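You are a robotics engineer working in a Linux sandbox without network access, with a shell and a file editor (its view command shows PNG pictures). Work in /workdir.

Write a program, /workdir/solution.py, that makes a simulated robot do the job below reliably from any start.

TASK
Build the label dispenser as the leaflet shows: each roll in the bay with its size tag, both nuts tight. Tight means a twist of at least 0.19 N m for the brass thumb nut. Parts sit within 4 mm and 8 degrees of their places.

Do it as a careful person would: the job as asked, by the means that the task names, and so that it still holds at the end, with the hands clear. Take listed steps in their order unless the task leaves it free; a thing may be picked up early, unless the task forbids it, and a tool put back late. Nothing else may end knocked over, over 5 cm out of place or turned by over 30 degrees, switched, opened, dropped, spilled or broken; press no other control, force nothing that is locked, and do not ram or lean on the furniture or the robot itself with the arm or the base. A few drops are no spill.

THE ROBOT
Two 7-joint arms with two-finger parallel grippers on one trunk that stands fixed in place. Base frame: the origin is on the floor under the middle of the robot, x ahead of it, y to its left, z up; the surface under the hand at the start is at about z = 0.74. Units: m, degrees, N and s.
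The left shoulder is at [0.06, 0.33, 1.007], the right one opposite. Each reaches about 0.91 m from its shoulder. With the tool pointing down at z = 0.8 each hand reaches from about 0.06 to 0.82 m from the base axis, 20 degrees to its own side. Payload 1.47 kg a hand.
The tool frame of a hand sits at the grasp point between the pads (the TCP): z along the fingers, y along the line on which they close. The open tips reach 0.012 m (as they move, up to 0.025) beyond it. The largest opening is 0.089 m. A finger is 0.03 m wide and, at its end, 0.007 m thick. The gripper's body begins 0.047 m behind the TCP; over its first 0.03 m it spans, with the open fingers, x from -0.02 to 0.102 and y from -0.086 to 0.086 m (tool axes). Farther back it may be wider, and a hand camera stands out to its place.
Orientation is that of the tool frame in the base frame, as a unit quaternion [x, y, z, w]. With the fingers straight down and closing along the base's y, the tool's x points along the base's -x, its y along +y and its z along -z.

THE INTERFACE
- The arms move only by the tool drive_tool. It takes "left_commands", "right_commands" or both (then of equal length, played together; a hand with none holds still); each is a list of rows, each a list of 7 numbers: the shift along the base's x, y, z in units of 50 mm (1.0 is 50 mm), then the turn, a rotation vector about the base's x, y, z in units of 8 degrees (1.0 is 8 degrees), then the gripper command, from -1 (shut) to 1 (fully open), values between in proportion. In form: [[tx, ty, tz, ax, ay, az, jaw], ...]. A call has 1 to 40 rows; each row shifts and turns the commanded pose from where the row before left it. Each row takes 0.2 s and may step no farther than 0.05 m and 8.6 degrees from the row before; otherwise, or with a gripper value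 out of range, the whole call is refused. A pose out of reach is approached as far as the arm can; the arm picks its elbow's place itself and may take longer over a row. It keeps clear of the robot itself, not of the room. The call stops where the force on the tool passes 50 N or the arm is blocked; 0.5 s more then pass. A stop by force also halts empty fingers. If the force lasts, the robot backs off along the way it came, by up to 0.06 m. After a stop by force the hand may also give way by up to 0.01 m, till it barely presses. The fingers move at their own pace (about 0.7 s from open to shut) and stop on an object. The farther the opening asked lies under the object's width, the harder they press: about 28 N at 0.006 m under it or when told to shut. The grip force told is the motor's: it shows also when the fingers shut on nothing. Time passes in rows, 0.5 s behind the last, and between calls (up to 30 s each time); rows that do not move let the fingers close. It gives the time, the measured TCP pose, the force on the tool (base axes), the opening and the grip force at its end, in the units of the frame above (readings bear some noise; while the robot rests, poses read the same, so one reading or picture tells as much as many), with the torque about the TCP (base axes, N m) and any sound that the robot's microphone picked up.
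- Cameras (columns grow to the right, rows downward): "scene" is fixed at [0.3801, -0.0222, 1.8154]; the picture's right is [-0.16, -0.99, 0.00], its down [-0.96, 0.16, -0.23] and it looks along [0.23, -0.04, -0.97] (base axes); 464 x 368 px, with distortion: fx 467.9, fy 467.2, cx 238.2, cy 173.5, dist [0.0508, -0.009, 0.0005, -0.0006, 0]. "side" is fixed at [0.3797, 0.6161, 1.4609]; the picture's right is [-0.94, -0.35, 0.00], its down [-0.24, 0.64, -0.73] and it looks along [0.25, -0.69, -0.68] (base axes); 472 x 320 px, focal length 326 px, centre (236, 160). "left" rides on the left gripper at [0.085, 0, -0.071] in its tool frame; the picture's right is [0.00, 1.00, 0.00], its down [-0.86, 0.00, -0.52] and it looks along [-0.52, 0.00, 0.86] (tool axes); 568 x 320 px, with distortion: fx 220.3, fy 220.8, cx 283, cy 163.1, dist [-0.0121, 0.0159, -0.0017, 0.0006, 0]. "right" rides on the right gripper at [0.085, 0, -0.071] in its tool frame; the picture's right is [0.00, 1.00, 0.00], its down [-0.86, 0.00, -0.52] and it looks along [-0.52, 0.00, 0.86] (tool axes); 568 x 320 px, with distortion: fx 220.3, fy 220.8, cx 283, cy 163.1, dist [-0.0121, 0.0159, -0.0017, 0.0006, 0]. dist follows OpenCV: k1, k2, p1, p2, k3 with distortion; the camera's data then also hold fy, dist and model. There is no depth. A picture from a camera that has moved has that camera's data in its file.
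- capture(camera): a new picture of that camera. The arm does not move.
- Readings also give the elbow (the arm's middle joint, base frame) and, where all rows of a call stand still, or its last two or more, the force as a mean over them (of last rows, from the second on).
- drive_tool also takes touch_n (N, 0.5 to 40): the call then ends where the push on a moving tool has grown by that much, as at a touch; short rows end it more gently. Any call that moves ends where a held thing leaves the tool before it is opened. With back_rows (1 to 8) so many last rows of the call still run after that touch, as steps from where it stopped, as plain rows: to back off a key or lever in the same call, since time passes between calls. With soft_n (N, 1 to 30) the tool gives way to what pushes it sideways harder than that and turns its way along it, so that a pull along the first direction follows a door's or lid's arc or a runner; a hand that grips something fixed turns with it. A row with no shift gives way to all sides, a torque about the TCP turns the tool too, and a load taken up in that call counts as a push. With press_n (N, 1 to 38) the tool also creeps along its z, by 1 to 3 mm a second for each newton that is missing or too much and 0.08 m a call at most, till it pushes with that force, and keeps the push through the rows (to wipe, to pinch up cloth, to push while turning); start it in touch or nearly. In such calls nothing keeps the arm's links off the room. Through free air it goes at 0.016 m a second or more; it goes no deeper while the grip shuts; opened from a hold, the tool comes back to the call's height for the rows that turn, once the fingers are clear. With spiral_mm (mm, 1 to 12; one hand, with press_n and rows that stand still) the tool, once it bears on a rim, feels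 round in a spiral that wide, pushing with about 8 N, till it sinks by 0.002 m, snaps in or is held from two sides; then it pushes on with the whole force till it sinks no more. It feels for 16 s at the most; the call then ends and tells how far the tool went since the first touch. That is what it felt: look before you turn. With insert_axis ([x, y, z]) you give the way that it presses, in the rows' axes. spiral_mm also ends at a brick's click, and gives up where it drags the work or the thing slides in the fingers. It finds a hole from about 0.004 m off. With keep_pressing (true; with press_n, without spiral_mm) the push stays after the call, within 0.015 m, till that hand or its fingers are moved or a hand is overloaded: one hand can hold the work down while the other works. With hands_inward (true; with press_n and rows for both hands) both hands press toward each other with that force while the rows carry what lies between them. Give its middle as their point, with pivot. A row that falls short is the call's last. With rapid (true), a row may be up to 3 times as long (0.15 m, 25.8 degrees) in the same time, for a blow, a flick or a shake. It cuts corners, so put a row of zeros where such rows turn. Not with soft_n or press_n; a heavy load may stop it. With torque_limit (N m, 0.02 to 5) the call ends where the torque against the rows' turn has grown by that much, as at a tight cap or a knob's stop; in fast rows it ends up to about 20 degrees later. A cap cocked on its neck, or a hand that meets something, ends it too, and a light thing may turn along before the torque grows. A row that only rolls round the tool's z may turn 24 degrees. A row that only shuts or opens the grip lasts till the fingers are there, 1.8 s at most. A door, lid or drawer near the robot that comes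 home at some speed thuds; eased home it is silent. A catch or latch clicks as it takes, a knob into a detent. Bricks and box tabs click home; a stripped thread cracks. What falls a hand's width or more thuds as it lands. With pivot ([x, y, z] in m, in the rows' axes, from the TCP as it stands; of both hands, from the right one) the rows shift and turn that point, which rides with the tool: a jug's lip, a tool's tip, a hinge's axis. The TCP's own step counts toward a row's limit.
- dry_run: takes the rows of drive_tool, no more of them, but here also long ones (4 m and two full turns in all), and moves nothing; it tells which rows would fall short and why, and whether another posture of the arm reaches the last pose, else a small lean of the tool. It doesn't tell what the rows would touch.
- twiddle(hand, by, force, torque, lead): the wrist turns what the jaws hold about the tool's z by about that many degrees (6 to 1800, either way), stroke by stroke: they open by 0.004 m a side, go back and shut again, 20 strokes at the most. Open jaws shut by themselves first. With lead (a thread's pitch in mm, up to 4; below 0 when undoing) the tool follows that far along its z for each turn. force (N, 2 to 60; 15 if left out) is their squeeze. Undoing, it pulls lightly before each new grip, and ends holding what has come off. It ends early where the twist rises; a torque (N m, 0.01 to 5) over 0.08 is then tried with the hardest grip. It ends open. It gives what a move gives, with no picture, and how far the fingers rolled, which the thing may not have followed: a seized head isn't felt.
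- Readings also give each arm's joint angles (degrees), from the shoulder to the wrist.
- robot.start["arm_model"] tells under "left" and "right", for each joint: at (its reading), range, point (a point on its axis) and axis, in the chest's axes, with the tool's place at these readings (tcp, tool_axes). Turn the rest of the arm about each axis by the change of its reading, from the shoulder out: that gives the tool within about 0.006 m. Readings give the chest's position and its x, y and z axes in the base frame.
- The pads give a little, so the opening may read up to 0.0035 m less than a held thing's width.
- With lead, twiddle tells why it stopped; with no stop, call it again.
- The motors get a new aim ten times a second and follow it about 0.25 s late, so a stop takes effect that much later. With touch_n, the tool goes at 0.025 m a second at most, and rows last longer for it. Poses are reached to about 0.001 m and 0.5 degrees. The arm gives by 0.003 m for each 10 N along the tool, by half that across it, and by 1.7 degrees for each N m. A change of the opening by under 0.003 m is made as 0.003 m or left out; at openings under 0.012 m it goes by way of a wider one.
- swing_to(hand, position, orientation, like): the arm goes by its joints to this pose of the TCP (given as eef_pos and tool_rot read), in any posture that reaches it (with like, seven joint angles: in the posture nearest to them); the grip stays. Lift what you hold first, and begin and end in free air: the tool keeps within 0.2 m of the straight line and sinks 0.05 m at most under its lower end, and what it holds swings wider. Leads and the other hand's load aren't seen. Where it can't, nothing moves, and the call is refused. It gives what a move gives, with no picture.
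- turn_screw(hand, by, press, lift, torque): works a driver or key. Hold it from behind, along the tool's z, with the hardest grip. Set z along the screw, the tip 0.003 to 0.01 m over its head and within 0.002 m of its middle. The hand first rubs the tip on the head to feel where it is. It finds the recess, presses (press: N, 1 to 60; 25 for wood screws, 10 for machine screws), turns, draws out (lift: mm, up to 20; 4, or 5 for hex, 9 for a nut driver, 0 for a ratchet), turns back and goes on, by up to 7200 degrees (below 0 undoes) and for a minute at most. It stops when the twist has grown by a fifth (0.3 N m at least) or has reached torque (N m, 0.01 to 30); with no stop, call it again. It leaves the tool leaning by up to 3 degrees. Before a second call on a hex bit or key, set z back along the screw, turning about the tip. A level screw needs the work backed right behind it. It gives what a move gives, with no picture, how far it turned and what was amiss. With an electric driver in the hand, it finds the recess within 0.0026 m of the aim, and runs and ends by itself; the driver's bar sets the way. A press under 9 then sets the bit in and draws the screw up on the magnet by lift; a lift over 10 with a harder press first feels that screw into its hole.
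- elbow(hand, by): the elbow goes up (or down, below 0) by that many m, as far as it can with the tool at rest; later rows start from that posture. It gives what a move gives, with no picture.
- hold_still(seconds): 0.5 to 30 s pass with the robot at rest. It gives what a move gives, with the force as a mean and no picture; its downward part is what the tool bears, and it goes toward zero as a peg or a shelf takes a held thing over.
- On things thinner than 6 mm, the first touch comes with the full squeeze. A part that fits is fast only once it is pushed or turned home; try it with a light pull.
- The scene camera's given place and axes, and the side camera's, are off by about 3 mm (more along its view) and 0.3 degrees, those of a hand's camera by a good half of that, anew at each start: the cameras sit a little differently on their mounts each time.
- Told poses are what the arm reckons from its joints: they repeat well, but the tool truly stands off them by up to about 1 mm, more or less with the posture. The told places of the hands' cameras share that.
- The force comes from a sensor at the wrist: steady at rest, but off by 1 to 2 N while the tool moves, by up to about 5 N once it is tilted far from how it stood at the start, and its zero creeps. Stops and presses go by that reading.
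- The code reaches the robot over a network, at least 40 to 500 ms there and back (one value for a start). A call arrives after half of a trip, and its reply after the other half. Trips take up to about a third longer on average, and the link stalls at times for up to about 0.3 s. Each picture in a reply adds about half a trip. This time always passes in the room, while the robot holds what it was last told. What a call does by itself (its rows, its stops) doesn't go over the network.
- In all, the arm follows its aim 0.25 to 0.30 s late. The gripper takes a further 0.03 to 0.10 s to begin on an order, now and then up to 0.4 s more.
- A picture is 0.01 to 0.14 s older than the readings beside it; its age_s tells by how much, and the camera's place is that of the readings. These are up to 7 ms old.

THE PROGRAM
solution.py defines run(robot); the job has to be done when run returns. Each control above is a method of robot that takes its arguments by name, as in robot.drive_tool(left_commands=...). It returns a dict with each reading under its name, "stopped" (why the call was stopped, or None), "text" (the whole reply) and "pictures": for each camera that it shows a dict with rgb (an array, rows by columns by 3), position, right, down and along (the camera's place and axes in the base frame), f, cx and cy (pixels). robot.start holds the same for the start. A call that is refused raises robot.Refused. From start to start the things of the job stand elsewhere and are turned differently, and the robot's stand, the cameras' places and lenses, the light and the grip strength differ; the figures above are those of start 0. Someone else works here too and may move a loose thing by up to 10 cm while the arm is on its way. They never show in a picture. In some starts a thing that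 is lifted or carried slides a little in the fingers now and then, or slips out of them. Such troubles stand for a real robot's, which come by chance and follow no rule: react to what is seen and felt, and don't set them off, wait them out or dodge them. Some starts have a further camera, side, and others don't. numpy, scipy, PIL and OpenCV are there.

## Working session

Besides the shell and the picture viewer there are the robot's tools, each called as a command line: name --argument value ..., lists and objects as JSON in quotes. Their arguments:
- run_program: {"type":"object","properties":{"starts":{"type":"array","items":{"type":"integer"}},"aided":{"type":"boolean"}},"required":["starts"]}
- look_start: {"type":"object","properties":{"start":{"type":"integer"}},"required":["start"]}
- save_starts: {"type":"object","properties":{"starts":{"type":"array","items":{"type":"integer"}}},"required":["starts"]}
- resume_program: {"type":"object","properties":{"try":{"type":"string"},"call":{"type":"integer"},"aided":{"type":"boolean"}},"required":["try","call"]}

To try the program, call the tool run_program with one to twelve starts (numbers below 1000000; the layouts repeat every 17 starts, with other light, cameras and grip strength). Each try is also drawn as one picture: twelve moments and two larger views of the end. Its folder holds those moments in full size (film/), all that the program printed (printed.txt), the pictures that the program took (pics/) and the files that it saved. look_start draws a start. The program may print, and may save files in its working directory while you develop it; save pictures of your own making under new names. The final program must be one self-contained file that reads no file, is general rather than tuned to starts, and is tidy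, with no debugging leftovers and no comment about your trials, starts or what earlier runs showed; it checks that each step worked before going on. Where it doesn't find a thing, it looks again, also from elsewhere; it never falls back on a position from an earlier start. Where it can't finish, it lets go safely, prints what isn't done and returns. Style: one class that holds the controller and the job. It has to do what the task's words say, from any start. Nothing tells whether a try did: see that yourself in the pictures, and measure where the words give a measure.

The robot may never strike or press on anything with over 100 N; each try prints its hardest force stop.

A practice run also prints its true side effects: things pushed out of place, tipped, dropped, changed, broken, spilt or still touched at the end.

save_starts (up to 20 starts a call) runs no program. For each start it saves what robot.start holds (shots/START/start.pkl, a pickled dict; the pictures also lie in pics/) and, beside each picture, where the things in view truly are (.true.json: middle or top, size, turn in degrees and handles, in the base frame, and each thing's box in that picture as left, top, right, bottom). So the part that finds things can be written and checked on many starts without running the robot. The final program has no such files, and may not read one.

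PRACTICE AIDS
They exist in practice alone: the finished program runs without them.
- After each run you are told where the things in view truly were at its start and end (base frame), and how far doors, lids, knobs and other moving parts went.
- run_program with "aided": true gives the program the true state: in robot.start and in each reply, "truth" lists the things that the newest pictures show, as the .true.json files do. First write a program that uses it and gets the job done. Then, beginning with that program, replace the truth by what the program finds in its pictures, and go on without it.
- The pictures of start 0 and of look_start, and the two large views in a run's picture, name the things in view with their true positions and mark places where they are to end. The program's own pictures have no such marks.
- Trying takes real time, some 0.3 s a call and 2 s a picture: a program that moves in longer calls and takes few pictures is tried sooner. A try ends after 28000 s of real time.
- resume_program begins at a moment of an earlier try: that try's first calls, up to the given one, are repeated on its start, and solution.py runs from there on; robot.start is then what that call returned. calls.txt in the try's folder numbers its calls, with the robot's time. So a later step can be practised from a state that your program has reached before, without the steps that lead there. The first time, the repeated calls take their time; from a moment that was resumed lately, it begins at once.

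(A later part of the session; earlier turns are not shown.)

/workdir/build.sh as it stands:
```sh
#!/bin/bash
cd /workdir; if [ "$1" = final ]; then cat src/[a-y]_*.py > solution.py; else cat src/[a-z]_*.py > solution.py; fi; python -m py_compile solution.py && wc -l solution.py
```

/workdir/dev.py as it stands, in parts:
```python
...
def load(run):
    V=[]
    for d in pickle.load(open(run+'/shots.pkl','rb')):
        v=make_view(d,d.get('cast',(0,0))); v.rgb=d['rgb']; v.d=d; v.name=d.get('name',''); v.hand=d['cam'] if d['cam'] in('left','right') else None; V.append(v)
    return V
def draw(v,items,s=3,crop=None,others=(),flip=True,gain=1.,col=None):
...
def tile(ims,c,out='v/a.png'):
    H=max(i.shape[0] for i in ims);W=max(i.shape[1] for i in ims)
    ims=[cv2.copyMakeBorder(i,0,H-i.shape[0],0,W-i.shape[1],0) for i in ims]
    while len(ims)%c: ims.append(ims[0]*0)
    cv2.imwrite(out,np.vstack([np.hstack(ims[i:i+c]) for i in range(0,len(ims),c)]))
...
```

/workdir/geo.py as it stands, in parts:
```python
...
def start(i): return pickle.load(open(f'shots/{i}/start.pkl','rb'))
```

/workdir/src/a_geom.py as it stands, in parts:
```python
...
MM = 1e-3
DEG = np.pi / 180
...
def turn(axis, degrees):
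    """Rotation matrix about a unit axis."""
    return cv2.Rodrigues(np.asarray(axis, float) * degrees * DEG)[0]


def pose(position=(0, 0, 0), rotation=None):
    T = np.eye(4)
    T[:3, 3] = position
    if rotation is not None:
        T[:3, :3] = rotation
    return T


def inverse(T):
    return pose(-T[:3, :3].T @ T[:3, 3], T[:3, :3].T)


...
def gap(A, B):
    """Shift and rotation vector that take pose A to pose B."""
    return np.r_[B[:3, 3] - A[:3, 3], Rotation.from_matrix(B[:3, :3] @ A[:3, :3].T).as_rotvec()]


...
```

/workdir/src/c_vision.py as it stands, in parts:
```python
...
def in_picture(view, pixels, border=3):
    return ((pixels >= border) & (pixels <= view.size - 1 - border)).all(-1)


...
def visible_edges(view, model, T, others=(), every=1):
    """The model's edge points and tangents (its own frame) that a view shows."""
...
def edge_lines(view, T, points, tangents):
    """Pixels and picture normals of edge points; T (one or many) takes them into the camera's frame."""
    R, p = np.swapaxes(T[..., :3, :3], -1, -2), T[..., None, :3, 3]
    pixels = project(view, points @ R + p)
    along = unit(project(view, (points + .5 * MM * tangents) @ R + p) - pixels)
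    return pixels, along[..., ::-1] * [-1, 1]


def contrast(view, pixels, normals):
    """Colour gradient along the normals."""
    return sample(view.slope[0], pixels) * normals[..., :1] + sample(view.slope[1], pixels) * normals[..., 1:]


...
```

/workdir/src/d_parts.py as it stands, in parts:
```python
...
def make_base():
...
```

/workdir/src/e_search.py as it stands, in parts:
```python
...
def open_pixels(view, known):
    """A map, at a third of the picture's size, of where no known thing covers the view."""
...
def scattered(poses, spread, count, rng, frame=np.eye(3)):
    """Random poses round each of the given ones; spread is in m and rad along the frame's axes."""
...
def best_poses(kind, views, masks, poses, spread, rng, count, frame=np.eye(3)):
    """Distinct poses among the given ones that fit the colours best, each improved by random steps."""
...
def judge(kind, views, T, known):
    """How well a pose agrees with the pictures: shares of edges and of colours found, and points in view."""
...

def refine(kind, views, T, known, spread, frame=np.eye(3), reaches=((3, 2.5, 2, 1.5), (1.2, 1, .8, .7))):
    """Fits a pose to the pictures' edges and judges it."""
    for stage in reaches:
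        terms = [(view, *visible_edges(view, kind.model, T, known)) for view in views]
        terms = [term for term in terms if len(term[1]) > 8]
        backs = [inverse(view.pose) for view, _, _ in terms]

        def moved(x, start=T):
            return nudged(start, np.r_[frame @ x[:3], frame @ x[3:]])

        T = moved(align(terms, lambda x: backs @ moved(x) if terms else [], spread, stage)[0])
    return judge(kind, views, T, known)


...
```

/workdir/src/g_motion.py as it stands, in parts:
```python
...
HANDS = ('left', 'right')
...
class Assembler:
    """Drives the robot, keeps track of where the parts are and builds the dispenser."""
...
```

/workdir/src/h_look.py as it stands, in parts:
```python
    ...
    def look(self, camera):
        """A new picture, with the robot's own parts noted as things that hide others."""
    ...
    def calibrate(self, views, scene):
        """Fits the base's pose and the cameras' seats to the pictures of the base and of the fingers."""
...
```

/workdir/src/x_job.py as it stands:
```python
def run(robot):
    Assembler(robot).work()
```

```bash
cd /workdir && cat src/g_motion.py src/h_look.py src/x_job.py src/z_dev.py dev.py
```

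```text
# ---------------------------------------------------------------- the controller and the job

HANDS = ('left', 'right')
OTHER = dict(zip(HANDS, HANDS[::-1]))
WIDEST = 89
LINK = solid([cylinder(2, 75, -40, 380)], step=100)


def downward(yaw, pitch=0.):
    """Tool orientation: fingers down, camera towards the robot; then pitched away from the camera and yawed."""
    return turn(Z, yaw) @ turn(Y, -pitch) @ np.diag([-1., 1, -1])


class Setback(Exception):
    """A step did not go as planned; it can be tried again."""


class Assembler:
    """Drives the robot, keeps track of where the parts are and builds the dispenser."""

    def __init__(self, robot):
        self.robot = robot
        self.state = dict(robot.start)
        self.rng = np.random.default_rng(0)
        chest = pose(self.state['chest position'], Rotation.from_matrix(np.array(self.state['chest axes']).T).as_matrix())
        self.arms = {hand: make_arm(self.state['arm_model'][hand], chest) for hand in HANDS}
        self.jaw = {hand: WIDEST for hand in HANDS}
        self.held = dict.fromkeys(HANDS)
        self.cast = {}
        self.mount = {camera: np.eye(4) for camera in (*HANDS, 'scene')}
        self.lens = {hand: inverse(self.tool(hand)) @ camera_pose(self.state['pictures'][hand]) for hand in HANDS}
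        self.table = .74
        self.base = Record(kind=make_base(), pose=None)
        self.parts = make_kit()
        for part in self.parts:
            part.pose, part.hold, part.done = None, None, False
        self.boards = np.zeros(MAP_SIZE, np.float32)
        self.maps = {}

    # ------------------------------------------------------------ readings

    def note(self, reply):
        self.state.update(reply)
        for hand, part in self.held.items():
            if part:
                part.pose = self.tool(hand) @ part.hold
        return reply

    def tool(self, hand):
        return pose(self.state[hand + '_eef_pos'], Rotation.from_quat(self.state[hand + '_tool_rot']).as_matrix())

    def joints(self, hand):
        return np.array(self.state[hand + '_joint angles'])

    def opening(self, hand):
        return min(self.state[hand + '_opening'] / MM, WIDEST)

    def hand(self, hand):
        return hand_model(int(round(self.opening(hand))))

    # ------------------------------------------------------------ what stands in the way

    def lying(self, but=()):
        """The parts that are known to be on the table or in the dispenser."""
        return [p for p in self.parts if p.pose is not None and p.hold is None and not any(p is q for q in but)]

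    def shapes(self, but=()):
        return [(p.kind.model, p.pose, .5 * MM) for p in self.lying(but)]

    def ground(self, margin, but=(), wary=False):
        """Height map, grown by a margin (mm). A wary one also allows for holders and for things beside the kit."""
        parts = self.lying(but) + [self.base] * (self.base.pose is not None)
        key = (wary, b''.join(p.pose.tobytes() for p in parts), self.boards.sum())
        if key not in self.maps:
            ground = self.boards + np.float32(self.table)
            if wary:
                ground[:] = self.table + .11
                if parts:
                    i, j = cells(np.vstack([apply(p.pose, p.kind.model.corners) for p in parts]))
                    ground[:i.max() + 30, max(j.min() - 70, 0):j.max() + 70] = self.table + .025
            for part in parts:
                stamp(ground, part.kind.model, part.pose)
            if self.base.pose is not None:
                stamp(ground, LEAFLET, self.base.pose)
            self.maps = dict(list(self.maps.items())[-3:])
            self.maps[key] = {0: ground}
        levels = self.maps[key]
        if margin not in levels:
            levels[margin] = widened(levels[0], margin)
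        return levels[margin]

    def load(self, hand, step):
        """Points (tool frame) on what a hand holds."""
        part = self.held[hand]
        if not part:
            return np.zeros((0, 3))
        points = apply(part.hold, np.vstack([part.kind.model.points, part.kind.model.skin]))
        return points[np.unique(np.round(points / step), axis=0, return_index=True)[1]]

    def in_free_air(self, hand, tools):
        """Which tool poses keep the hand and its load well above everything."""
        model = self.hand(hand)
        points = np.vstack([model.fingers[::4], model.body, self.load(hand, 12 * MM)])
        return headroom(self.ground(16, wary=True), tools, points) > 12 * MM

    def arm_gap(self, hand, joints):
        """For rows of joint angles, how far the arm is from the other one."""
        other = OTHER[hand]
        return ball_gap(arm_balls(self.arms[hand], joints, self.load(hand, .03)),
                        arm_balls(self.arms[other], self.joints(other)[None], self.load(other, .03))[0])

    # ------------------------------------------------------------ moving

    def drive(self, hand, target=None, opening=None, step=.03, wait=1, **guard):
        """A straight move and a change of the opening (mm). Tells why it stopped early, if it did."""
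        if opening is not None:
            self.jaw[hand] = opening
        jaw = float(np.clip(2 * self.jaw[hand] / WIDEST - 1, -1, 1))
        rows = [[0.] * 6 + [jaw]] * wait
        if target is not None:
            error = gap(self.tool(hand), target)
            count = int(np.clip(max(np.linalg.norm(error[:3]) / step, np.linalg.norm(error[3:]) / (6 * DEG)) + 1, 1, 40 - wait))
            rows = [[*map(float, error / count / np.repeat([.05, 8 * DEG], 3)), jaw]] * count + rows
        return self.note(self.robot.drive_tool(**{hand + '_commands': rows}, **guard))['stopped']

    def glide(self, hand, target, exact=False, **how):
        """A straight move through free air."""
        for _ in range(3):
            stopped = self.drive(hand, target, **how)
            if stopped:
                raise Setback(stopped)
            if np.linalg.norm(gap(self.tool(hand), target)[:3]) < (.45 * MM if exact else 3 * MM):
                return
        if np.linalg.norm(gap(self.tool(hand), target)[:3]) > 3 * MM:
            raise Setback('the arm falls short')

    def swing(self, hand, target, joints):
        """A move by the joints, in legs short enough to stay on the path that was checked."""
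        start = self.joints(hand)
        legs = int(np.abs(joints - start)[:6].max() / 60) + 1
        path = np.linspace(start, joints, legs + 1)[1:]
        for T, like in zip([*forward(self.arms[hand], path)[0][:-1], target], path):
            try:
                reply = self.robot.swing_to(hand=hand, position=T[:3, 3].tolist(), like=like.tolist(),
                                            orientation=Rotation.from_matrix(T[:3, :3]).as_quat().tolist())
            except self.robot.Refused as reason:
                raise Setback(str(reason)) from None
            if self.note(reply)['stopped']:
                raise Setback(reply['stopped'])

    def route(self, hand, target):
        """The shortest way to a pose of the form: straight up, a swing above everything, straight down."""
        arm, lifts = self.arms[hand], np.array([0, .025, .05, .08, .12, .16, .2])
        ends = []
        for T in (self.tool(hand), target):
            poses = np.array([shifted(T, lift * Z) for lift in lifts])
            joints, reached = postures(arm, poses)
            ends.append(Record(poses=poses, joints=joints, good=reached))
        up, down = ends
        up.joints[0], up.good[0] = self.joints(hand), True
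        for end in ends:
            end.good = end.good & self.in_free_air(hand, end.poses)
        for i, j in sorted(product(np.flatnonzero(up.good), np.flatnonzero(down.good)), key=lambda k: sum(k) + bool(k[0]) + bool(k[1])):
            path = np.linspace(up.joints[i], down.joints[j], int(np.abs(down.joints[j] - up.joints[i]).max() / 2.5) + 2)
            if self.in_free_air(hand, forward(arm, path)[0]).all():
                room = self.arm_gap(hand, np.vstack([up.joints[:i + 1], path, down.joints[:j + 1]]))
                return Record(up=up.poses[i] if i else None, over=down.poses[j], joints=down.joints[j], down=j > 0,
                              crowded=room.min() < min(.02, room[0] - .005))
        raise Setback('no free way for the %s hand' % hand)

    def travel(self, hand, target, down=True):
        """Takes a hand to a pose, or without down to the free air above it; the other arm makes way."""
        way = self.route(hand, target)
        if way.crowded and not self.held[OTHER[hand]] and not self.parked(OTHER[hand]):
            self.park(OTHER[hand], yielding=True)
            way = self.route(hand, target)
        if way.crowded:
            raise Setback('the arms are in each other\'s way')
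        self.follow(hand, way)
        if way.down and down:
            self.glide(hand, target)

    def follow(self, hand, way):
        if way.up is not None:
            self.glide(hand, way.up)
        self.swing(hand, way.over, way.joints)

    def parking(self, hand):
        side = np.sign(self.arms[hand].points[0, 1])
        return pose([.36, .54 * side, self.table + .25], downward(120 * side))

    def parked(self, hand):
        return np.linalg.norm(gap(self.tool(hand), self.parking(hand))[:3]) < .01

    def park(self, hand, yielding=False):
        """Takes a hand aside. If it would brush the other arm, it first backs straight away from it."""
        if self.parked(hand):
            return
        if not yielding:
            return self.travel(hand, self.parking(hand))
        way = self.route(hand, self.parking(hand))
        if way.crowded:
            away = unit((self.tool(hand) - self.tool(OTHER[hand]))[:3, 3] * [1, 1, 0])
            self.glide(hand, shifted(self.tool(hand), .08 * away + .04 * Z))
            way = self.route(hand, self.parking(hand))
        if way.crowded:
            raise Setback('the arms are in each other\'s way')
        self.follow(hand, way)

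    # ------------------------------------------------------------ looking

    def look(self, camera):
        """A new picture, with the robot's own parts noted as things that hide others."""
        picture = self.robot.capture(camera=camera)['pictures'][camera]
        if camera not in self.cast:
            self.cast[camera] = colour_cast(picture)
        view = make_view(picture, self.cast[camera])
        view.camera, view.pose = camera, view.told @ self.mount[camera]
        for hand in HANDS:
            own = hand == camera
            view.blockers.append((self.hand(hand).seen if own else self.hand(hand).whole, self.tool(hand), (1 if own else 2) * MM))
            points = forward(self.arms[hand], self.joints(hand)[None])[1][0]
            for a, b in () if own else ((0, 3), (3, 5)):
                R = Rotation.align_vectors([points[b] - points[a]], [Z])[0].as_matrix()
                view.blockers.append((LINK, pose(points[a], R), 0))
        view.tool = self.tool(camera) if camera in HANDS else None
        return view

    def viewpoints(self, hand, points, distance, hiding=(), earlier=(), facing=None):
        """Tool poses, the best first, from which a hand's camera sees points well.

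        earlier: places that they were seen from; facing: a line to look along, if possible."""
        centre = points.mean(0)
        aim = self.lens[hand][:3, :3] @ unit(np.array([0, -.15, 1]))
        tools = np.array([pose(centre - R @ (self.lens[hand][:3, 3] + distance * far * aim), R)
                          for R in (downward(yaw, pitch) for yaw in range(0, 360, 20) for pitch in (-25, -5, 15, 35))
                          for far in (1, 1.3, 1.7)])
        joints, good = postures(self.arms[hand], tools)
        good[good] = self.in_free_air(hand, tools[good])
        if self.held[OTHER[hand]]:
            good[good] = self.arm_gap(hand, joints[good]) > .04
        tools, joints = tools[good], joints[good]
        eyes = (tools @ self.lens[hand])[:, :3, 3]
        lines = unit(eyes - centre)
        cost = np.linalg.norm(eyes - centre, axis=1) / distance * .7 + np.abs(joints - self.joints(hand)).sum(1) / 900
        for eye in earlier:
            cost += 6 * np.maximum(lines @ unit(eye - centre) - .6, 0)
        if facing is not None:
            cost += 2 * (1 - np.abs(lines @ facing))
        near = [(m, inverse(T), grow) for m, T, grow in hiding if np.linalg.norm(T[:3, 3] - centre) < m.radius + .25]
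        order = cost.argsort()[:40]
        for k in order:
            hidden = np.zeros(len(points), bool)
            for model, back, grow in near + [(self.hand(hand).seen, inverse(tools[k]), 2 * MM)]:
                hidden |= blocked(model, apply(back, eyes[k]), apply(back, points), grow)
            local = apply(inverse(tools[k] @ self.lens[hand]), points)
            hidden |= (np.abs(local[:, :2]) > local[:, 2:] * [1.2, .68]).any(1)
            cost[k] += 3 * hidden.mean()
        return tools[sorted(order, key=lambda k: cost[k])]

    def look_at(self, hand, points, distance, **wishes):
        """Moves a hand to see points and takes a picture."""
        if not self.held[hand] and self.jaw[hand] < WIDEST and self.in_free_air(hand, self.tool(hand)[None])[0]:
            self.drive(hand, opening=WIDEST)
        for T in self.viewpoints(hand, points, distance, **wishes)[:6]:
            try:
                self.travel(hand, T)
            except Setback:
                self.check_hands()
                continue
            return self.look(hand)
        raise Setback('the %s hand finds no place to look from' % hand)

    def check_hands(self):
        pass

    def nearer_hand(self, position):
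        return min(HANDS, key=lambda hand: np.linalg.norm(position - self.arms[hand].points[0]))

    def find_base(self):
        """Finds the base in the scene picture, then places it and the hands' cameras exactly."""
        kind = self.base.kind
        for hand in HANDS:
            self.park(hand)
        scene = self.look('scene')
        masks = [open_pixels(scene, [])]
        spread = np.array([8 * MM, 8 * MM, 0, 0, 0, 3 * DEG])
        guesses = best_poses(kind, [scene], masks, resting_poses(kind, [scene], masks, [self.table], self.rng), spread, self.rng, 2)
        fit = max((refine(kind, [scene], T, [], spread + 1e-6) for T in guesses), key=lambda fit: fit.quality)
        if fit.colour < .5:
            raise Setback('the base is not in the scene picture')
        self.base.pose = fit.pose if fit.pose[0, 0] > 0 else fit.pose @ pose(rotation=turn(Z, 180))
        corners = apply(self.base.pose, np.array(list(product((-.08, 0, .08), (-.14, 0, .14), (.01,)))))
        views = []
        for hand in HANDS[::-1]:
            for _ in range(3):
                views.append(self.look_at(hand, corners, .24, earlier=[v.pose[:3, 3] for v in views if v.camera == hand]))
        self.calibrate(views, scene)
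        return views

    def calibrate(self, views, scene):
        """Fits the base's pose and the cameras' seats to the pictures of the base and of the fingers."""
        kind, fingers = self.base.kind, fingertip_model(self.opening('left'))
        own = {}
        for hand in HANDS:
            view = next(v for v in views if v.camera == hand)
            eye = apply(inverse(view.tool), view.told[:3, 3])
            keep = fingers.points[:, 2] > fingers.corners[:, 2].max() - 27 * MM
            keep &= ~blocked(fingers, eye, 2 * fingers.points - eye, -.25 * MM)
            own[hand] = (view, fingers.points[keep], fingers.tangents[keep])
            seat = inverse(view.told) @ view.tool
            x = align([own[hand]], lambda x: [inverse(twist(x)) @ seat], [2 * MM] * 3 + [.17 * DEG] * 3,
                      (7, 6, 5, 4, 3, 3, 2, 2, 1.5, 1, 1, .7))[0]
            self.mount[hand] = twist(x)
        for view in views:
            view.pose = view.told @ self.mount[view.camera]

        spread = np.array([4 * MM, 4 * MM, 3 * MM, 1e-6, 1e-6, 1.5 * DEG])
        masks = [open_pixels(view, []) for view in views]
        T = best_poses(kind, views, masks, self.base.pose[None], spread, self.rng, 1)[0]
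        fit = max((refine(kind, views, T @ pose(rotation=turn(Z, a)), [], spread, reaches=((5, 4, 3, 3), (2, 1.5, 1.2)))
                   for a in (0, 180)), key=lambda fit: fit.edges)
        if fit.edges < .35:
            raise Setback('the base does not show clearly')

        terms = [(view, *visible_edges(view, kind.model, fit.pose, [], 2)) for view in views] + list(own.values())

        def seats(x):
            return {hand: self.mount[hand] @ twist(x[6 * k + 6:6 * k + 12]) for k, hand in enumerate(HANDS)}

        def transforms(x):
            mount, base = seats(x), nudged(fit.pose, x[:6])
            cameras = [nudged(v.told @ mount[v.camera], d) for v, d in zip(views, x[18:].reshape(-1, 6))]
            return ([inverse(camera) @ base for camera in cameras] +
                    [inverse(v.told @ mount[hand]) @ v.tool for hand, (v, _, _) in own.items()])

        x = align(terms, transforms, np.r_[spread, ([1.5 * MM] * 3 + [.17 * DEG] * 3) * 2,
                                          ([.3 * MM] * 3 + [.035 * DEG] * 3) * len(views)])[0]
        self.mount.update(seats(x))
        self.base.pose = nudged(fit.pose, x[:6])
        self.table = self.base.pose[2, 3]
        for view in views:
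            view.pose = view.told @ self.mount[view.camera]
        seen = refine(kind, [scene], self.base.pose, [], [4 * MM, 4 * MM, 2 * MM, 1e-6, 1e-6, .3 * DEG]).pose
        self.mount['scene'] = inverse(scene.told) @ self.base.pose @ inverse(seen) @ scene.told

    def scan(self, areas, distance, rounds=2, views=()):
        """Pictures of areas (centre, half sizes) of the table, each from several sides."""
        new = []
        for centre, half in areas:
            points = centre + np.array(list(product((-1, 0, 1), (-1, 0, 1), (0,)))) * [*half, 0]
            hand = self.nearer_hand(centre)
            earlier = [v.pose[:3, 3] for v in views if angle(v.pose[:3, 2], centre - v.pose[:3, 3]) < 25]
            for _ in range(rounds):
                try:
                    new.append(self.look_at(hand, points, distance, earlier=earlier))
                    earlier.append(new[-1].pose[:3, 3])
                except Setback:
                    break
        return new

    def table_areas(self):
        """The table round the base, in pieces that fit into one picture."""
        spots = [(x, y) for y in (-.3, .31) for x in (-.15, .03)] + [(-.17, 0)]
        return [(apply(self.base.pose, [x, y, .02]), (.1, .13)) for x, y in spots]


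def run(robot):
    Assembler(robot).work()


# ---- dev only
import pickle as _pk, time as _tm
_shots=[]; _log=open('log.txt','w')
def LOG(*a): print('%6.1f'%_tm.process_time(),*a,file=_log,flush=True)
np.set_printoptions(suppress=True,precision=2,linewidth=200)
_mv=make_view
def make_view(picture,cast=(0,0)):
    v=_mv(picture,cast); v.picture=picture; return v
_look=Assembler.look
def _look2(self,camera):
    v=_look(self,camera); v.index=len(_shots)
    _shots.append(dict(v.picture,cam=camera,cast=self.cast[camera],name='',mount=self.mount[camera],tools={h:self.tool(h) for h in HANDS},joints={h:self.joints(h) for h in HANDS},openings={h:self.opening(h) for h in HANDS}))
    return v
Assembler.look=_look2
def run(robot):
    a=Assembler(robot)
    try:
        a.find_base(); LOG('base',a.base.pose[:3,3]*1000,gap(np.eye(4),a.base.pose)[3:]/DEG,[gap(np.eye(4),a.mount[h])*1000 for h in a.mount])
        print('base',a.base.pose[:3,3]*1000,gap(np.eye(4),a.base.pose)[5]/DEG)
        a.scan(a.table_areas(),.24); 
        for h in HANDS: a.park(h)
        a.look('scene'); LOG('done')
    finally:
        _pk.dump(_shots,open('shots.pkl','wb')); _pk.dump(dict(base=a.base.pose,mount=a.mount),open('state.pkl','wb'))
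import pickle,glob,sys
open('/tmp/all.py','w').write(''.join(open(_f).read() for _f in sorted(glob.glob('/workdir/src/[a-y]_*.py')))); exec(compile(open('/tmp/all.py').read(),'/tmp/all.py','exec'))
np.set_printoptions(suppress=True,precision=2,linewidth=200)
def load(run):
    V=[]
    for d in pickle.load(open(run+'/shots.pkl','rb')):
        v=make_view(d,d.get('cast',(0,0))); v.rgb=d['rgb']; v.d=d; v.name=d.get('name',''); v.hand=d['cam'] if d['cam'] in('left','right') else None; V.append(v)
    return V
def draw(v,items,s=3,crop=None,others=(),flip=True,gain=1.,col=None):
    im=np.clip(v.rgb*gain,0,255).astype(np.uint8)[:,:,::-1]
    im=cv2.resize(np.ascontiguousarray(im),None,fx=s,fy=s,interpolation=cv2.INTER_CUBIC); allp=[]
    for k,(m,T) in enumerate(items):
        p,t=visible_edges(v,m,T,others)
        if not len(p): continue
        uv=project(v,apply(inverse(v.pose)@T,p)); allp.append(uv)
        for u in (uv+.5)*s-.5: cv2.circle(im,(int(u[0]*16),int(u[1]*16)),14,col or [(0,255,0),(255,0,255),(0,255,255),(255,255,0)][k%4],-1,cv2.LINE_AA,4)
    if crop is not None:
        if isinstance(crop,tuple) and len(crop)==3:
            c=project(v,apply(inverse(v.pose),crop[0])); w,h=crop[1:]
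            x0=int(np.clip(c[0]-w/2,0,v.size[0]-w)); y0=int(np.clip(c[1]-h/2,0,v.size[1]-h)); crop=(x0,y0,x0+w,y0+h)
        im=im[int(crop[1]*s):int(crop[3]*s),int(crop[0]*s):int(crop[2]*s)]
    return np.ascontiguousarray(im[::-1,::-1]) if flip and v.hand else im
def tile(ims,c,out='v/a.png'):
    H=max(i.shape[0] for i in ims);W=max(i.shape[1] for i in ims)
    ims=[cv2.copyMakeBorder(i,0,H-i.shape[0],0,W-i.shape[1],0) for i in ims]
    while len(ims)%c: ims.append(ims[0]*0)
    cv2.imwrite(out,np.vstack([np.hstack(ims[i:i+c]) for i in range(0,len(ims),c)]))
def rect(v,o,a,b,ra,rb,s=6,gain=1.,g=10):
    """plane rectification: o origin (m), axes a (right), b (up), ranges in mm, s px/mm, with grid ticks"""
    A,B=np.meshgrid(np.arange(ra[0],ra[1],1/s),np.arange(rb[1],rb[0],-1/s))
    P=np.array(o)+(A[...,None]*a+B[...,None]*b)*MM
    uv=project(v,apply(inverse(v.pose),P)).astype(np.float32)
    im=np.clip(cv2.remap(v.rgb,uv,None,cv2.INTER_CUBIC)*gain,0,255).astype(np.uint8)[:,:,::-1].copy()
    for i in range(-(-ra[0]//g)*g,ra[1],g):
        cv2.putText(im,str(i),(int((i-ra[0])*s),10),0,.35,(0,255,0))
        for j in range(-(-rb[0]//g)*g,rb[1],g):
            cv2.drawMarker(im,(int((i-ra[0])*s),int((rb[1]-j)*s)),(0,255,0),0,5)
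    for j in range(-(-rb[0]//g)*g,rb[1],g): cv2.putText(im,str(j),(0,int((rb[1]-j)*s)),0,.35,(0,255,0))
    return im
```

```bash
cd /workdir; cat t12.py; cat sheet.py; ls; ls runs
```

```text
from dev import *
kit=make_kit(); K={p.kind.name:p.kind for p in kit}; BM=base_model()
MOUNT0=pose([.085,0,-.071],np.array([[0,1,0],[-.856,0,-.517],[-.517,0,.856]]).T)
NAME={'notched cheek':'cheek','roll divider':'divider','bed roller':'roller','peel bar':'silver strip','brake bar':'red strip','brass thumb nut':'nut'}
for a,b in(('small','S'),('medium','M'),('large','L'),('extra large','XL')): NAME[a+' size roll']=b+' roll'; NAME[a+' size tag']=b+' tag'
def tpose(t):
    n=NAME[t['name']]; y=t['yaw']
    R=turn(Z,y+90) if n in('cheek','divider') else turn(Z,y+90)@turn(X,90) if 'roll ' in n+' ' else turn(Z,y+90)@turn(X,90) if n=='roller' else turn(Z,y)
    return K[n],pose(t['centre'],R)
if __name__=='__main__':
  out=[]
  for run in sorted(glob.glob('runs/01[01]_*')):
    V=load(run)
    for iv,v in enumerate(V):
        if v.hand is None or iv%2: continue
        S=[tpose(t) for t in v.d['st']['truth'] if t['name'] in NAME and t['tilt']==0]
        others=[(k.model,T,2*MM) for k,T in S]+[(hand_model(w).seen,v.told@inverse(MOUNT0),3*MM) for w in(4,15,25,35,60,89)]
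        def add(c,P,oth):
            P=P[in_sight(v,P,oth)]
            if len(P)<8: return
            col=sample(v.rgb,project(v,apply(inverse(v.pose),P)))
            for x in col[np.random.choice(len(col),min(len(col)//4,12))]: out.append((run[9:],v.hand,c,*x))
        for i,(k,T) in enumerate(S):
            m=k.model; e=apply(inverse(T),v.pose[:3,3]); d=np.linalg.norm(e)
            from scipy.spatial import cKDTree
            ok=((unit(e-m.skin)*m.normals).sum(1)>.35)&(cKDTree(m.points).query(m.skin)[0]>(.0018 if k.name=='nut' else .003))&(k.colours==COLOURS.index(k.colour))
            if 'tag' in k.name: ok&=(np.abs(m.skin[:,0])>.009)|(m.skin[:,2]>.01)
            if d<.35: add(k.colour,apply(T,m.skin[ok]),others[:i]+others[i+1:])
        g=lambda x0,x1,y0,y1,z:np.c_[np.random.uniform(x0,x1,60)+.5,np.random.uniform(y0,y1,60),np.full(60,.74+z)]
        add('slate',g(-.04,.06,-.12,.12,.008),others); add('wood',g(-.09,.1,.19,.38,.008),others); add('wood',g(-.1,.1,-.4,-.19,.008),others); add('table',g(-.2,.1,.45,.55,0),others); add('table',g(-.2,-.19,-.4,-.2,0),others)
  pickle.dump(out,open('col.pkl','wb'))
import sys,pickle,cv2,numpy as np
# sheet.py run out scale cols idx...
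a=sys.argv
S=pickle.load(open(a[1]+'/shots.pkl','rb')); s=float(a[3]); c=int(a[4])
ims=[]
for k in a[5:]:
    crop=None
    if ':' in k: k,cr=k.split(':'); crop=list(map(int,cr.split(',')))
    d=S[int(k)]; im=d['rgb'][:,:,::-1]
    if d['cam'] in('left','right'): im=im[::-1,::-1]
    if crop: im=im[crop[1]:crop[3],crop[0]:crop[2]]
    im=cv2.resize(np.ascontiguousarray(im),None,fx=s,fy=s,interpolation=cv2.INTER_CUBIC)
    cv2.putText(im,k+' '+d['name'],(5,20),0,.6,(0,255,255),2); ims.append(im)
H=max(i.shape[0] for i in ims);W=max(i.shape[1] for i in ims)
ims=[cv2.copyMakeBorder(i,0,H-i.shape[0],0,W-i.shape[1],0) for i in ims]
while len(ims)%c: ims.append(ims[0]*0)
cv2.imwrite(a[2],np.vstack([np.hstack(ims[i:i+c]) for i in range(0,len(ims),c)]))
__pycache__
build.sh
col.pkl
dev.py
fit1.pkl
fit2.pkl
geo.py
lib0.py
o1
o2
pfit.py
pics
runs
sheet.py
shots
solution.py
src
start0
t1.py
t10.py
t11.py
t12.py
t13.py
t14.py
t2.py
t3.py
t4.py
t5.py
t6.py
t7.py
t8.py
t9.py
up.py
v
002_start15
003_start5
005_start0
006_start5
007_start6
008_start5
009_start5
010_start22
010_start27
011_start30
011_start39
011_start44
011_start47
011_start56
011_start61
011_start64
011_start73
012_start1
```

```bash
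cd /workdir && export OMP_NUM_THREADS=1 OPENBLAS_NUM_THREADS=1 && cat runs/012_start1/printed.txt | tail -5; cat runs/012_start1/calls.txt | cut -c1-200; cat > t20.py <<'E'
from dev import *
V=load('runs/012_start1'); st=pickle.load(open('runs/012_start1/state.pkl','rb'))
print(st['base']); print({k:gap(np.eye(4),m)*1000 for k,m in st['mount'].items()})
B=make_base()
ims=[]
for v in V:
    v.pose=v.told@st['mount'][v.d['cam']]
    ims.append(draw(v,[(B.model,st['base'])],s=1.2))
tile(ims,3)
E
python t20.py
```

```text
    self.calibrate(views, scene)
    ~~~~~~~~~~~~~~^^^^^^^^^^^^^^
  File "solution.py", line 1104, in calibrate
    raise Setback('the base does not show clearly')
<run_path>.Setback: the base does not show clearly
1 2.0 s swing_to
2 3.7 s swing_to
3 5.7 s swing_to
4 7.5 s swing_to
5 9.4 s swing_to
6 9.7 s capture
7 13.1 s swing_to
8 13.3 s capture
9 18.6 s swing_to
10 18.9 s capture
11 20.9 s swing_to
12 21.2 s capture
13 23.3 s swing_to
14 25.1 s swing_to
15 25.5 s capture
16 29.8 s swing_to
17 34.0 s swing_to
18 34.2 s capture
19 36.1 s swing_to
20 37.9 s swing_to
21 38.1 s capture
[[ 1.   -0.    0.    0.6 ]
 [ 0.    1.    0.   -0.15]
 [-0.   -0.    1.    0.74]
 [ 0.    0.    0.    1.  ]]
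{'left': array([-0.39,  0.33,  0.08, -0.07, -0.09, -0.39]), 'right': array([ 1.4 , -0.47,  2.56,  0.5 ,  0.7 ,  1.17]), 'scene': array([0., 0., 0., 0., 0., 0.])}
```

View /workdir/v/a.png

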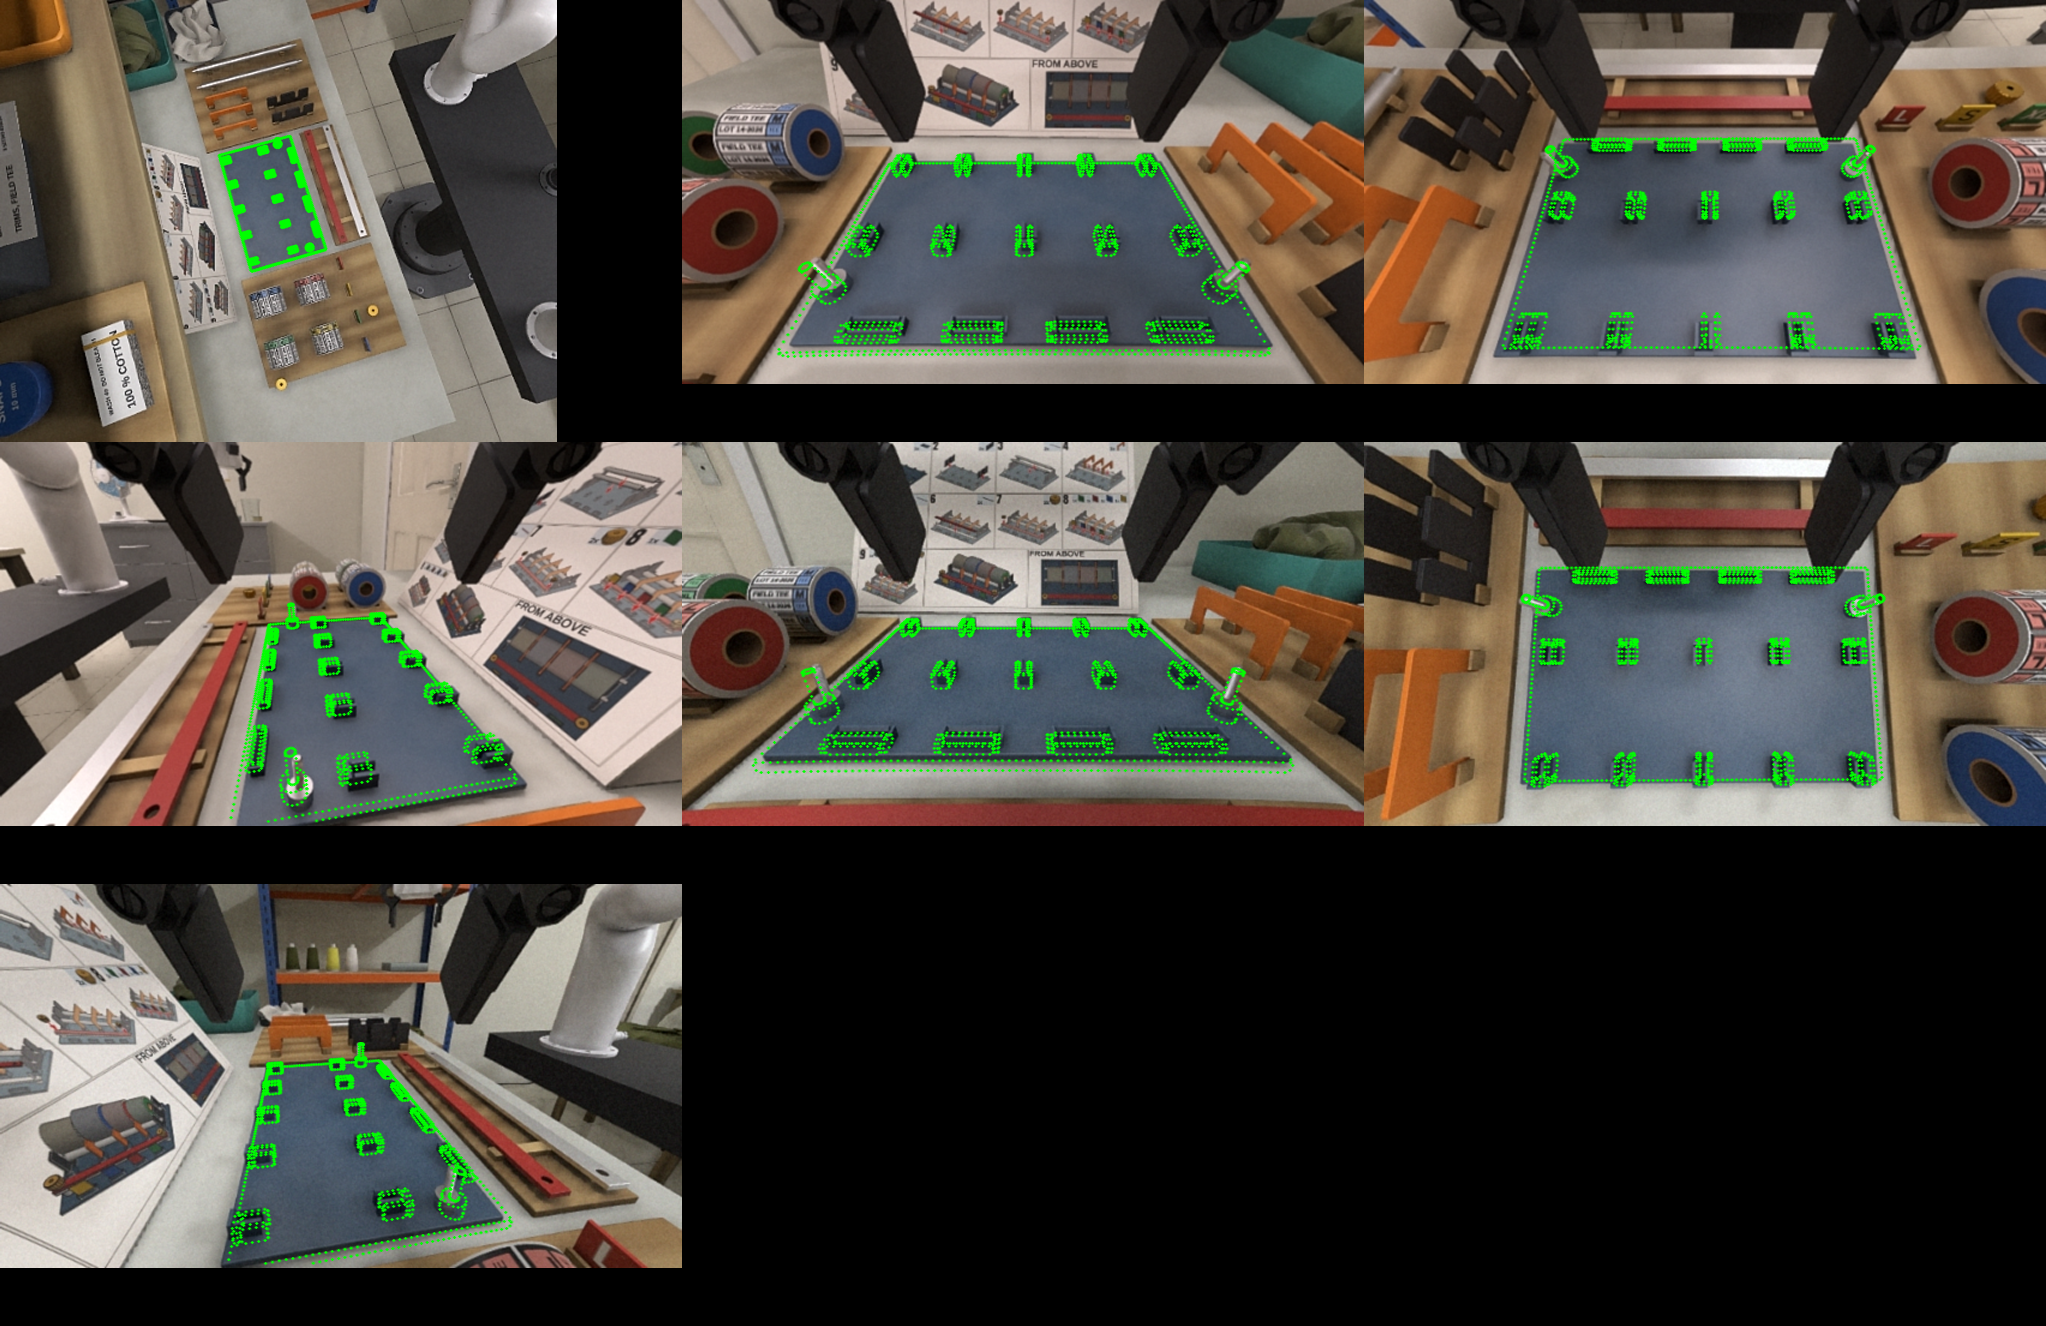

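```bash
cd /workdir && export OMP_NUM_THREADS=1 OPENBLAS_NUM_THREADS=1 && cat >> dev.py <<'E'
import time
class Replay:
    """feeds saved shots to an Assembler"""
    def __init__(s,run,start=None):
        s.shots=pickle.load(open(run+'/shots.pkl','rb'))
        try: s.start=pickle.load(open(run+'/start.pkl','rb'))
        except FileNotFoundError: s.start=pickle.load(open('shots/%s/start.pkl'%run.split('start')[-1],'rb'))
        s.a=Assembler(s)
    def capture(s,camera): return {'pictures':{camera:s.d}}
    def view(s,i):
        s.d=d=s.shots[i]; a=s.a
        for h in HANDS:
            a.state[h+'_eef_pos']=d['tools'][h][:3,3]; a.state[h+'_tool_rot']=Rotation.from_matrix(d['tools'][h][:3,:3]).as_quat()
            a.state[h+'_joint angles']=d['joints'][h]; a.state[h+'_opening']=d['openings'][h]*MM
        a.cast[d['cam']]=d['cast']
        v=a.look(d['cam']); v.rgb=d['rgb']; v.hand=d['cam'] if d['cam']!='scene' else None; v.d=d; v.index=i
        return v
E
cat > t20.py <<'E'
from dev import *
R=Replay('runs/012_start1'); st=pickle.load(open('runs/012_start1/state.pkl','rb')); a=R.a
a.mount.update(st['mount']); V=[R.view(i) for i in range(7)]; views=V[1:]; kind=a.base.kind
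print(st['base'][:3,3]*1000)
spread = np.array([4 * MM, 4 * MM, 3 * MM, 1e-6, 1e-6, 1.5 * DEG])
masks = [open_pixels(view, []) for view in views]
t=time.time(); T = best_poses(kind, views, masks, st['base'][None], spread, a.rng, 1)[0]; print(time.time()-t,gap(np.eye(4),T)*1000)
for T0 in (T,st['base'],pose([.6,-.15,.74])):
  for an in (0,180):
    t=time.time(); f=refine(kind, views, T0 @ pose(rotation=turn(Z, an)), [], spread, reaches=((5, 4, 3, 3), (2, 1.5, 1.2)))
    print(an,time.time()-t,gap(np.eye(4),f.pose)*1000,f.edges,f.colour,f.seen)
E
python t20.py
```

```text
[ 596.54 -146.97  740.  ]
0.03252673149108887 [ 598.75 -145.17  734.2     0.     -0.      5.87]
0 0.5772016048431396 [ 599.67 -148.02  736.21    0.     -0.      2.56] 0.4321922338860207 0.9430823458561383 3.8813976377952755
180 0.5724303722381592 [  600.08  -145.     737.03     0.       0.   -3141.36] 0.20847769399826044 0.9442085042313483 3.842027559055118
0 0.587308406829834 [ 599.63 -150.23  740.45   -0.     -0.     -1.13] 0.5714958521735841 0.9337046270266448 3.8794291338582676
180 0.5923557281494141 [  599.37  -147.64   740.45    -0.      -0.   -3140.08] 0.20671039840715139 0.9279813423166623 3.829724409448819
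0 0.5622570514678955 [ 600.46 -150.84  739.99    0.      0.     -0.64] 0.5988665362195194 0.9373963471772838 3.8823818897637796
180 0.5788500308990479 [ 600.85 -150.93  739.59   -0.     -0.   3140.08] 0.24458077818100232 0.9412936352045213 3.846948818897638
```

```bash
cd /workdir && export OMP_NUM_THREADS=1 OPENBLAS_NUM_THREADS=1 && python - <<'E'
import re
s=open('src/e_search.py').read()
s=s.replace('''def refine(kind''','''def edge_terms(kind, views, T, known, count=10000):
    """For each view that shows the part, up to so many of its visible edge points and their tangents."""
    terms = [(view, *visible_edges(view, kind.model, T, known)) for view in views]
    return [(view, p[::len(p) // count + 1], t[::len(p) // count + 1]) for view, p, t in terms if len(p) > 8]


def shaken(kind, views, T, known, spread, rng, frame=np.eye(3)):
    """The pose near T that puts the part's edges on the strongest edges in the pictures."""
    terms = edge_terms(kind, views, T, known, 120)
    poses = T[None]
    for scale, count, keep in ((1, 400, 8), (.4, 40, 4), (.15, 40, 1)):
        poses = scattered(poses, np.multiply(spread, scale), count, rng, frame)
        score = np.zeros(len(poses))
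        for view, points, tangents in terms:
            pixels, normals = edge_lines(view, inverse(view.pose) @ poses, points, tangents)
            strength = (contrast(view, pixels, normals) ** 2).sum(-1) * in_picture(view, pixels)
            score += (strength / (strength + .05 ** 2)).sum(1)
        poses = poses[np.argsort(-score, kind='stable')[:keep]]
    return poses[0]


def refine(kind''')
s=s.replace('''        terms = [(view, *visible_edges(view, kind.model, T, known)) for view in views]
        terms = [term for term in terms if len(term[1]) > 8]
''','''        terms = edge_terms(kind, views, T, known, 400)
''')
open('src/e_search.py','w').write(s)
s=open('src/h_look.py').read()
s=s.replace('''        masks = [open_pixels(view, []) for view in views]
        T = best_poses(kind, views, masks, self.base.pose[None], spread, self.rng, 1)[0]
        fit = max((refine(kind, views, T @ pose(rotation=turn(Z, a)), [], spread, reaches=((5, 4, 3, 3), (2, 1.5, 1.2)))
                   for a in (0, 180)), key=lambda fit: fit.edges)
''','''        guesses = [shaken(kind, views, self.base.pose @ pose(rotation=turn(Z, a)), [], spread, self.rng) for a in (0, 0, 180)]
        fit = max((refine(kind, views, T, [], spread) for T in guesses), key=lambda fit: fit.edges)
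''')
s=s.replace("spread = np.array([4 * MM, 4 * MM, 3 * MM, 1e-6, 1e-6, 1.5 * DEG])","spread = np.array([4 * MM, 4 * MM, 2 * MM, 1e-6, 1e-6, .7 * DEG])")
open('src/h_look.py','w').write(s)
s=open('src/z_dev.py').read()
s=s.replace("_pk.dump(_shots,","_pk.dump({k:v for k,v in robot.start.items()},open('start.pkl','wb')); _pk.dump(_shots,")
open('src/z_dev.py','w').write(s)
E
cat > t20.py <<'E'
from dev import *
R=Replay('runs/012_start1'); st=pickle.load(open('runs/012_start1/state.pkl','rb')); a=R.a
V=[R.view(i) for i in range(7)]; views=V[1:]; kind=a.base.kind
for k in range(3):
    a.base.pose=st['base']; t=time.time(); a.calibrate(views,V[0]); print(time.time()-t,gap(np.eye(4),a.base.pose)*1000,[gap(np.eye(4),m)*1000 for m in a.mount.values()],judge(kind,views,a.base.pose,[]).edges)
E
python t20.py; ./build.sh
```

```text
2.358181953430176 [ 600.51 -150.66  739.97    0.      0.     -1.05] [array([-0.3 ,  0.4 ,  0.17,  1.73, -1.11, -1.6 ]), array([ 1.19, -0.62,  2.78, -1.97,  2.16,  0.36]), array([-5.97, -2.13,  1.88, -0.  ,  0.78,  3.23])] 0.6000090017287384
2.136672258377075 [ 600.48 -150.66  739.97    0.     -0.     -1.05] [array([-0.3 ,  0.4 ,  0.17,  1.7 , -1.13, -1.61]), array([ 1.19, -0.61,  2.76, -1.83,  2.17,  0.37]), array([-5.94, -2.14,  1.86, -0.  ,  0.78,  3.22])] 0.6005016400991745
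2.1837968826293945 [ 600.53 -150.65  739.97   -0.     -0.     -1.05] [array([-0.3 ,  0.4 ,  0.17,  1.74, -1.09, -1.59]), array([ 1.19, -0.63,  2.79, -2.03,  2.16,  0.37]), array([-5.68, -2.14,  2.25, -0.  ,  0.57,  2.36])] 0.6003982661863418
1193 solution.py
```

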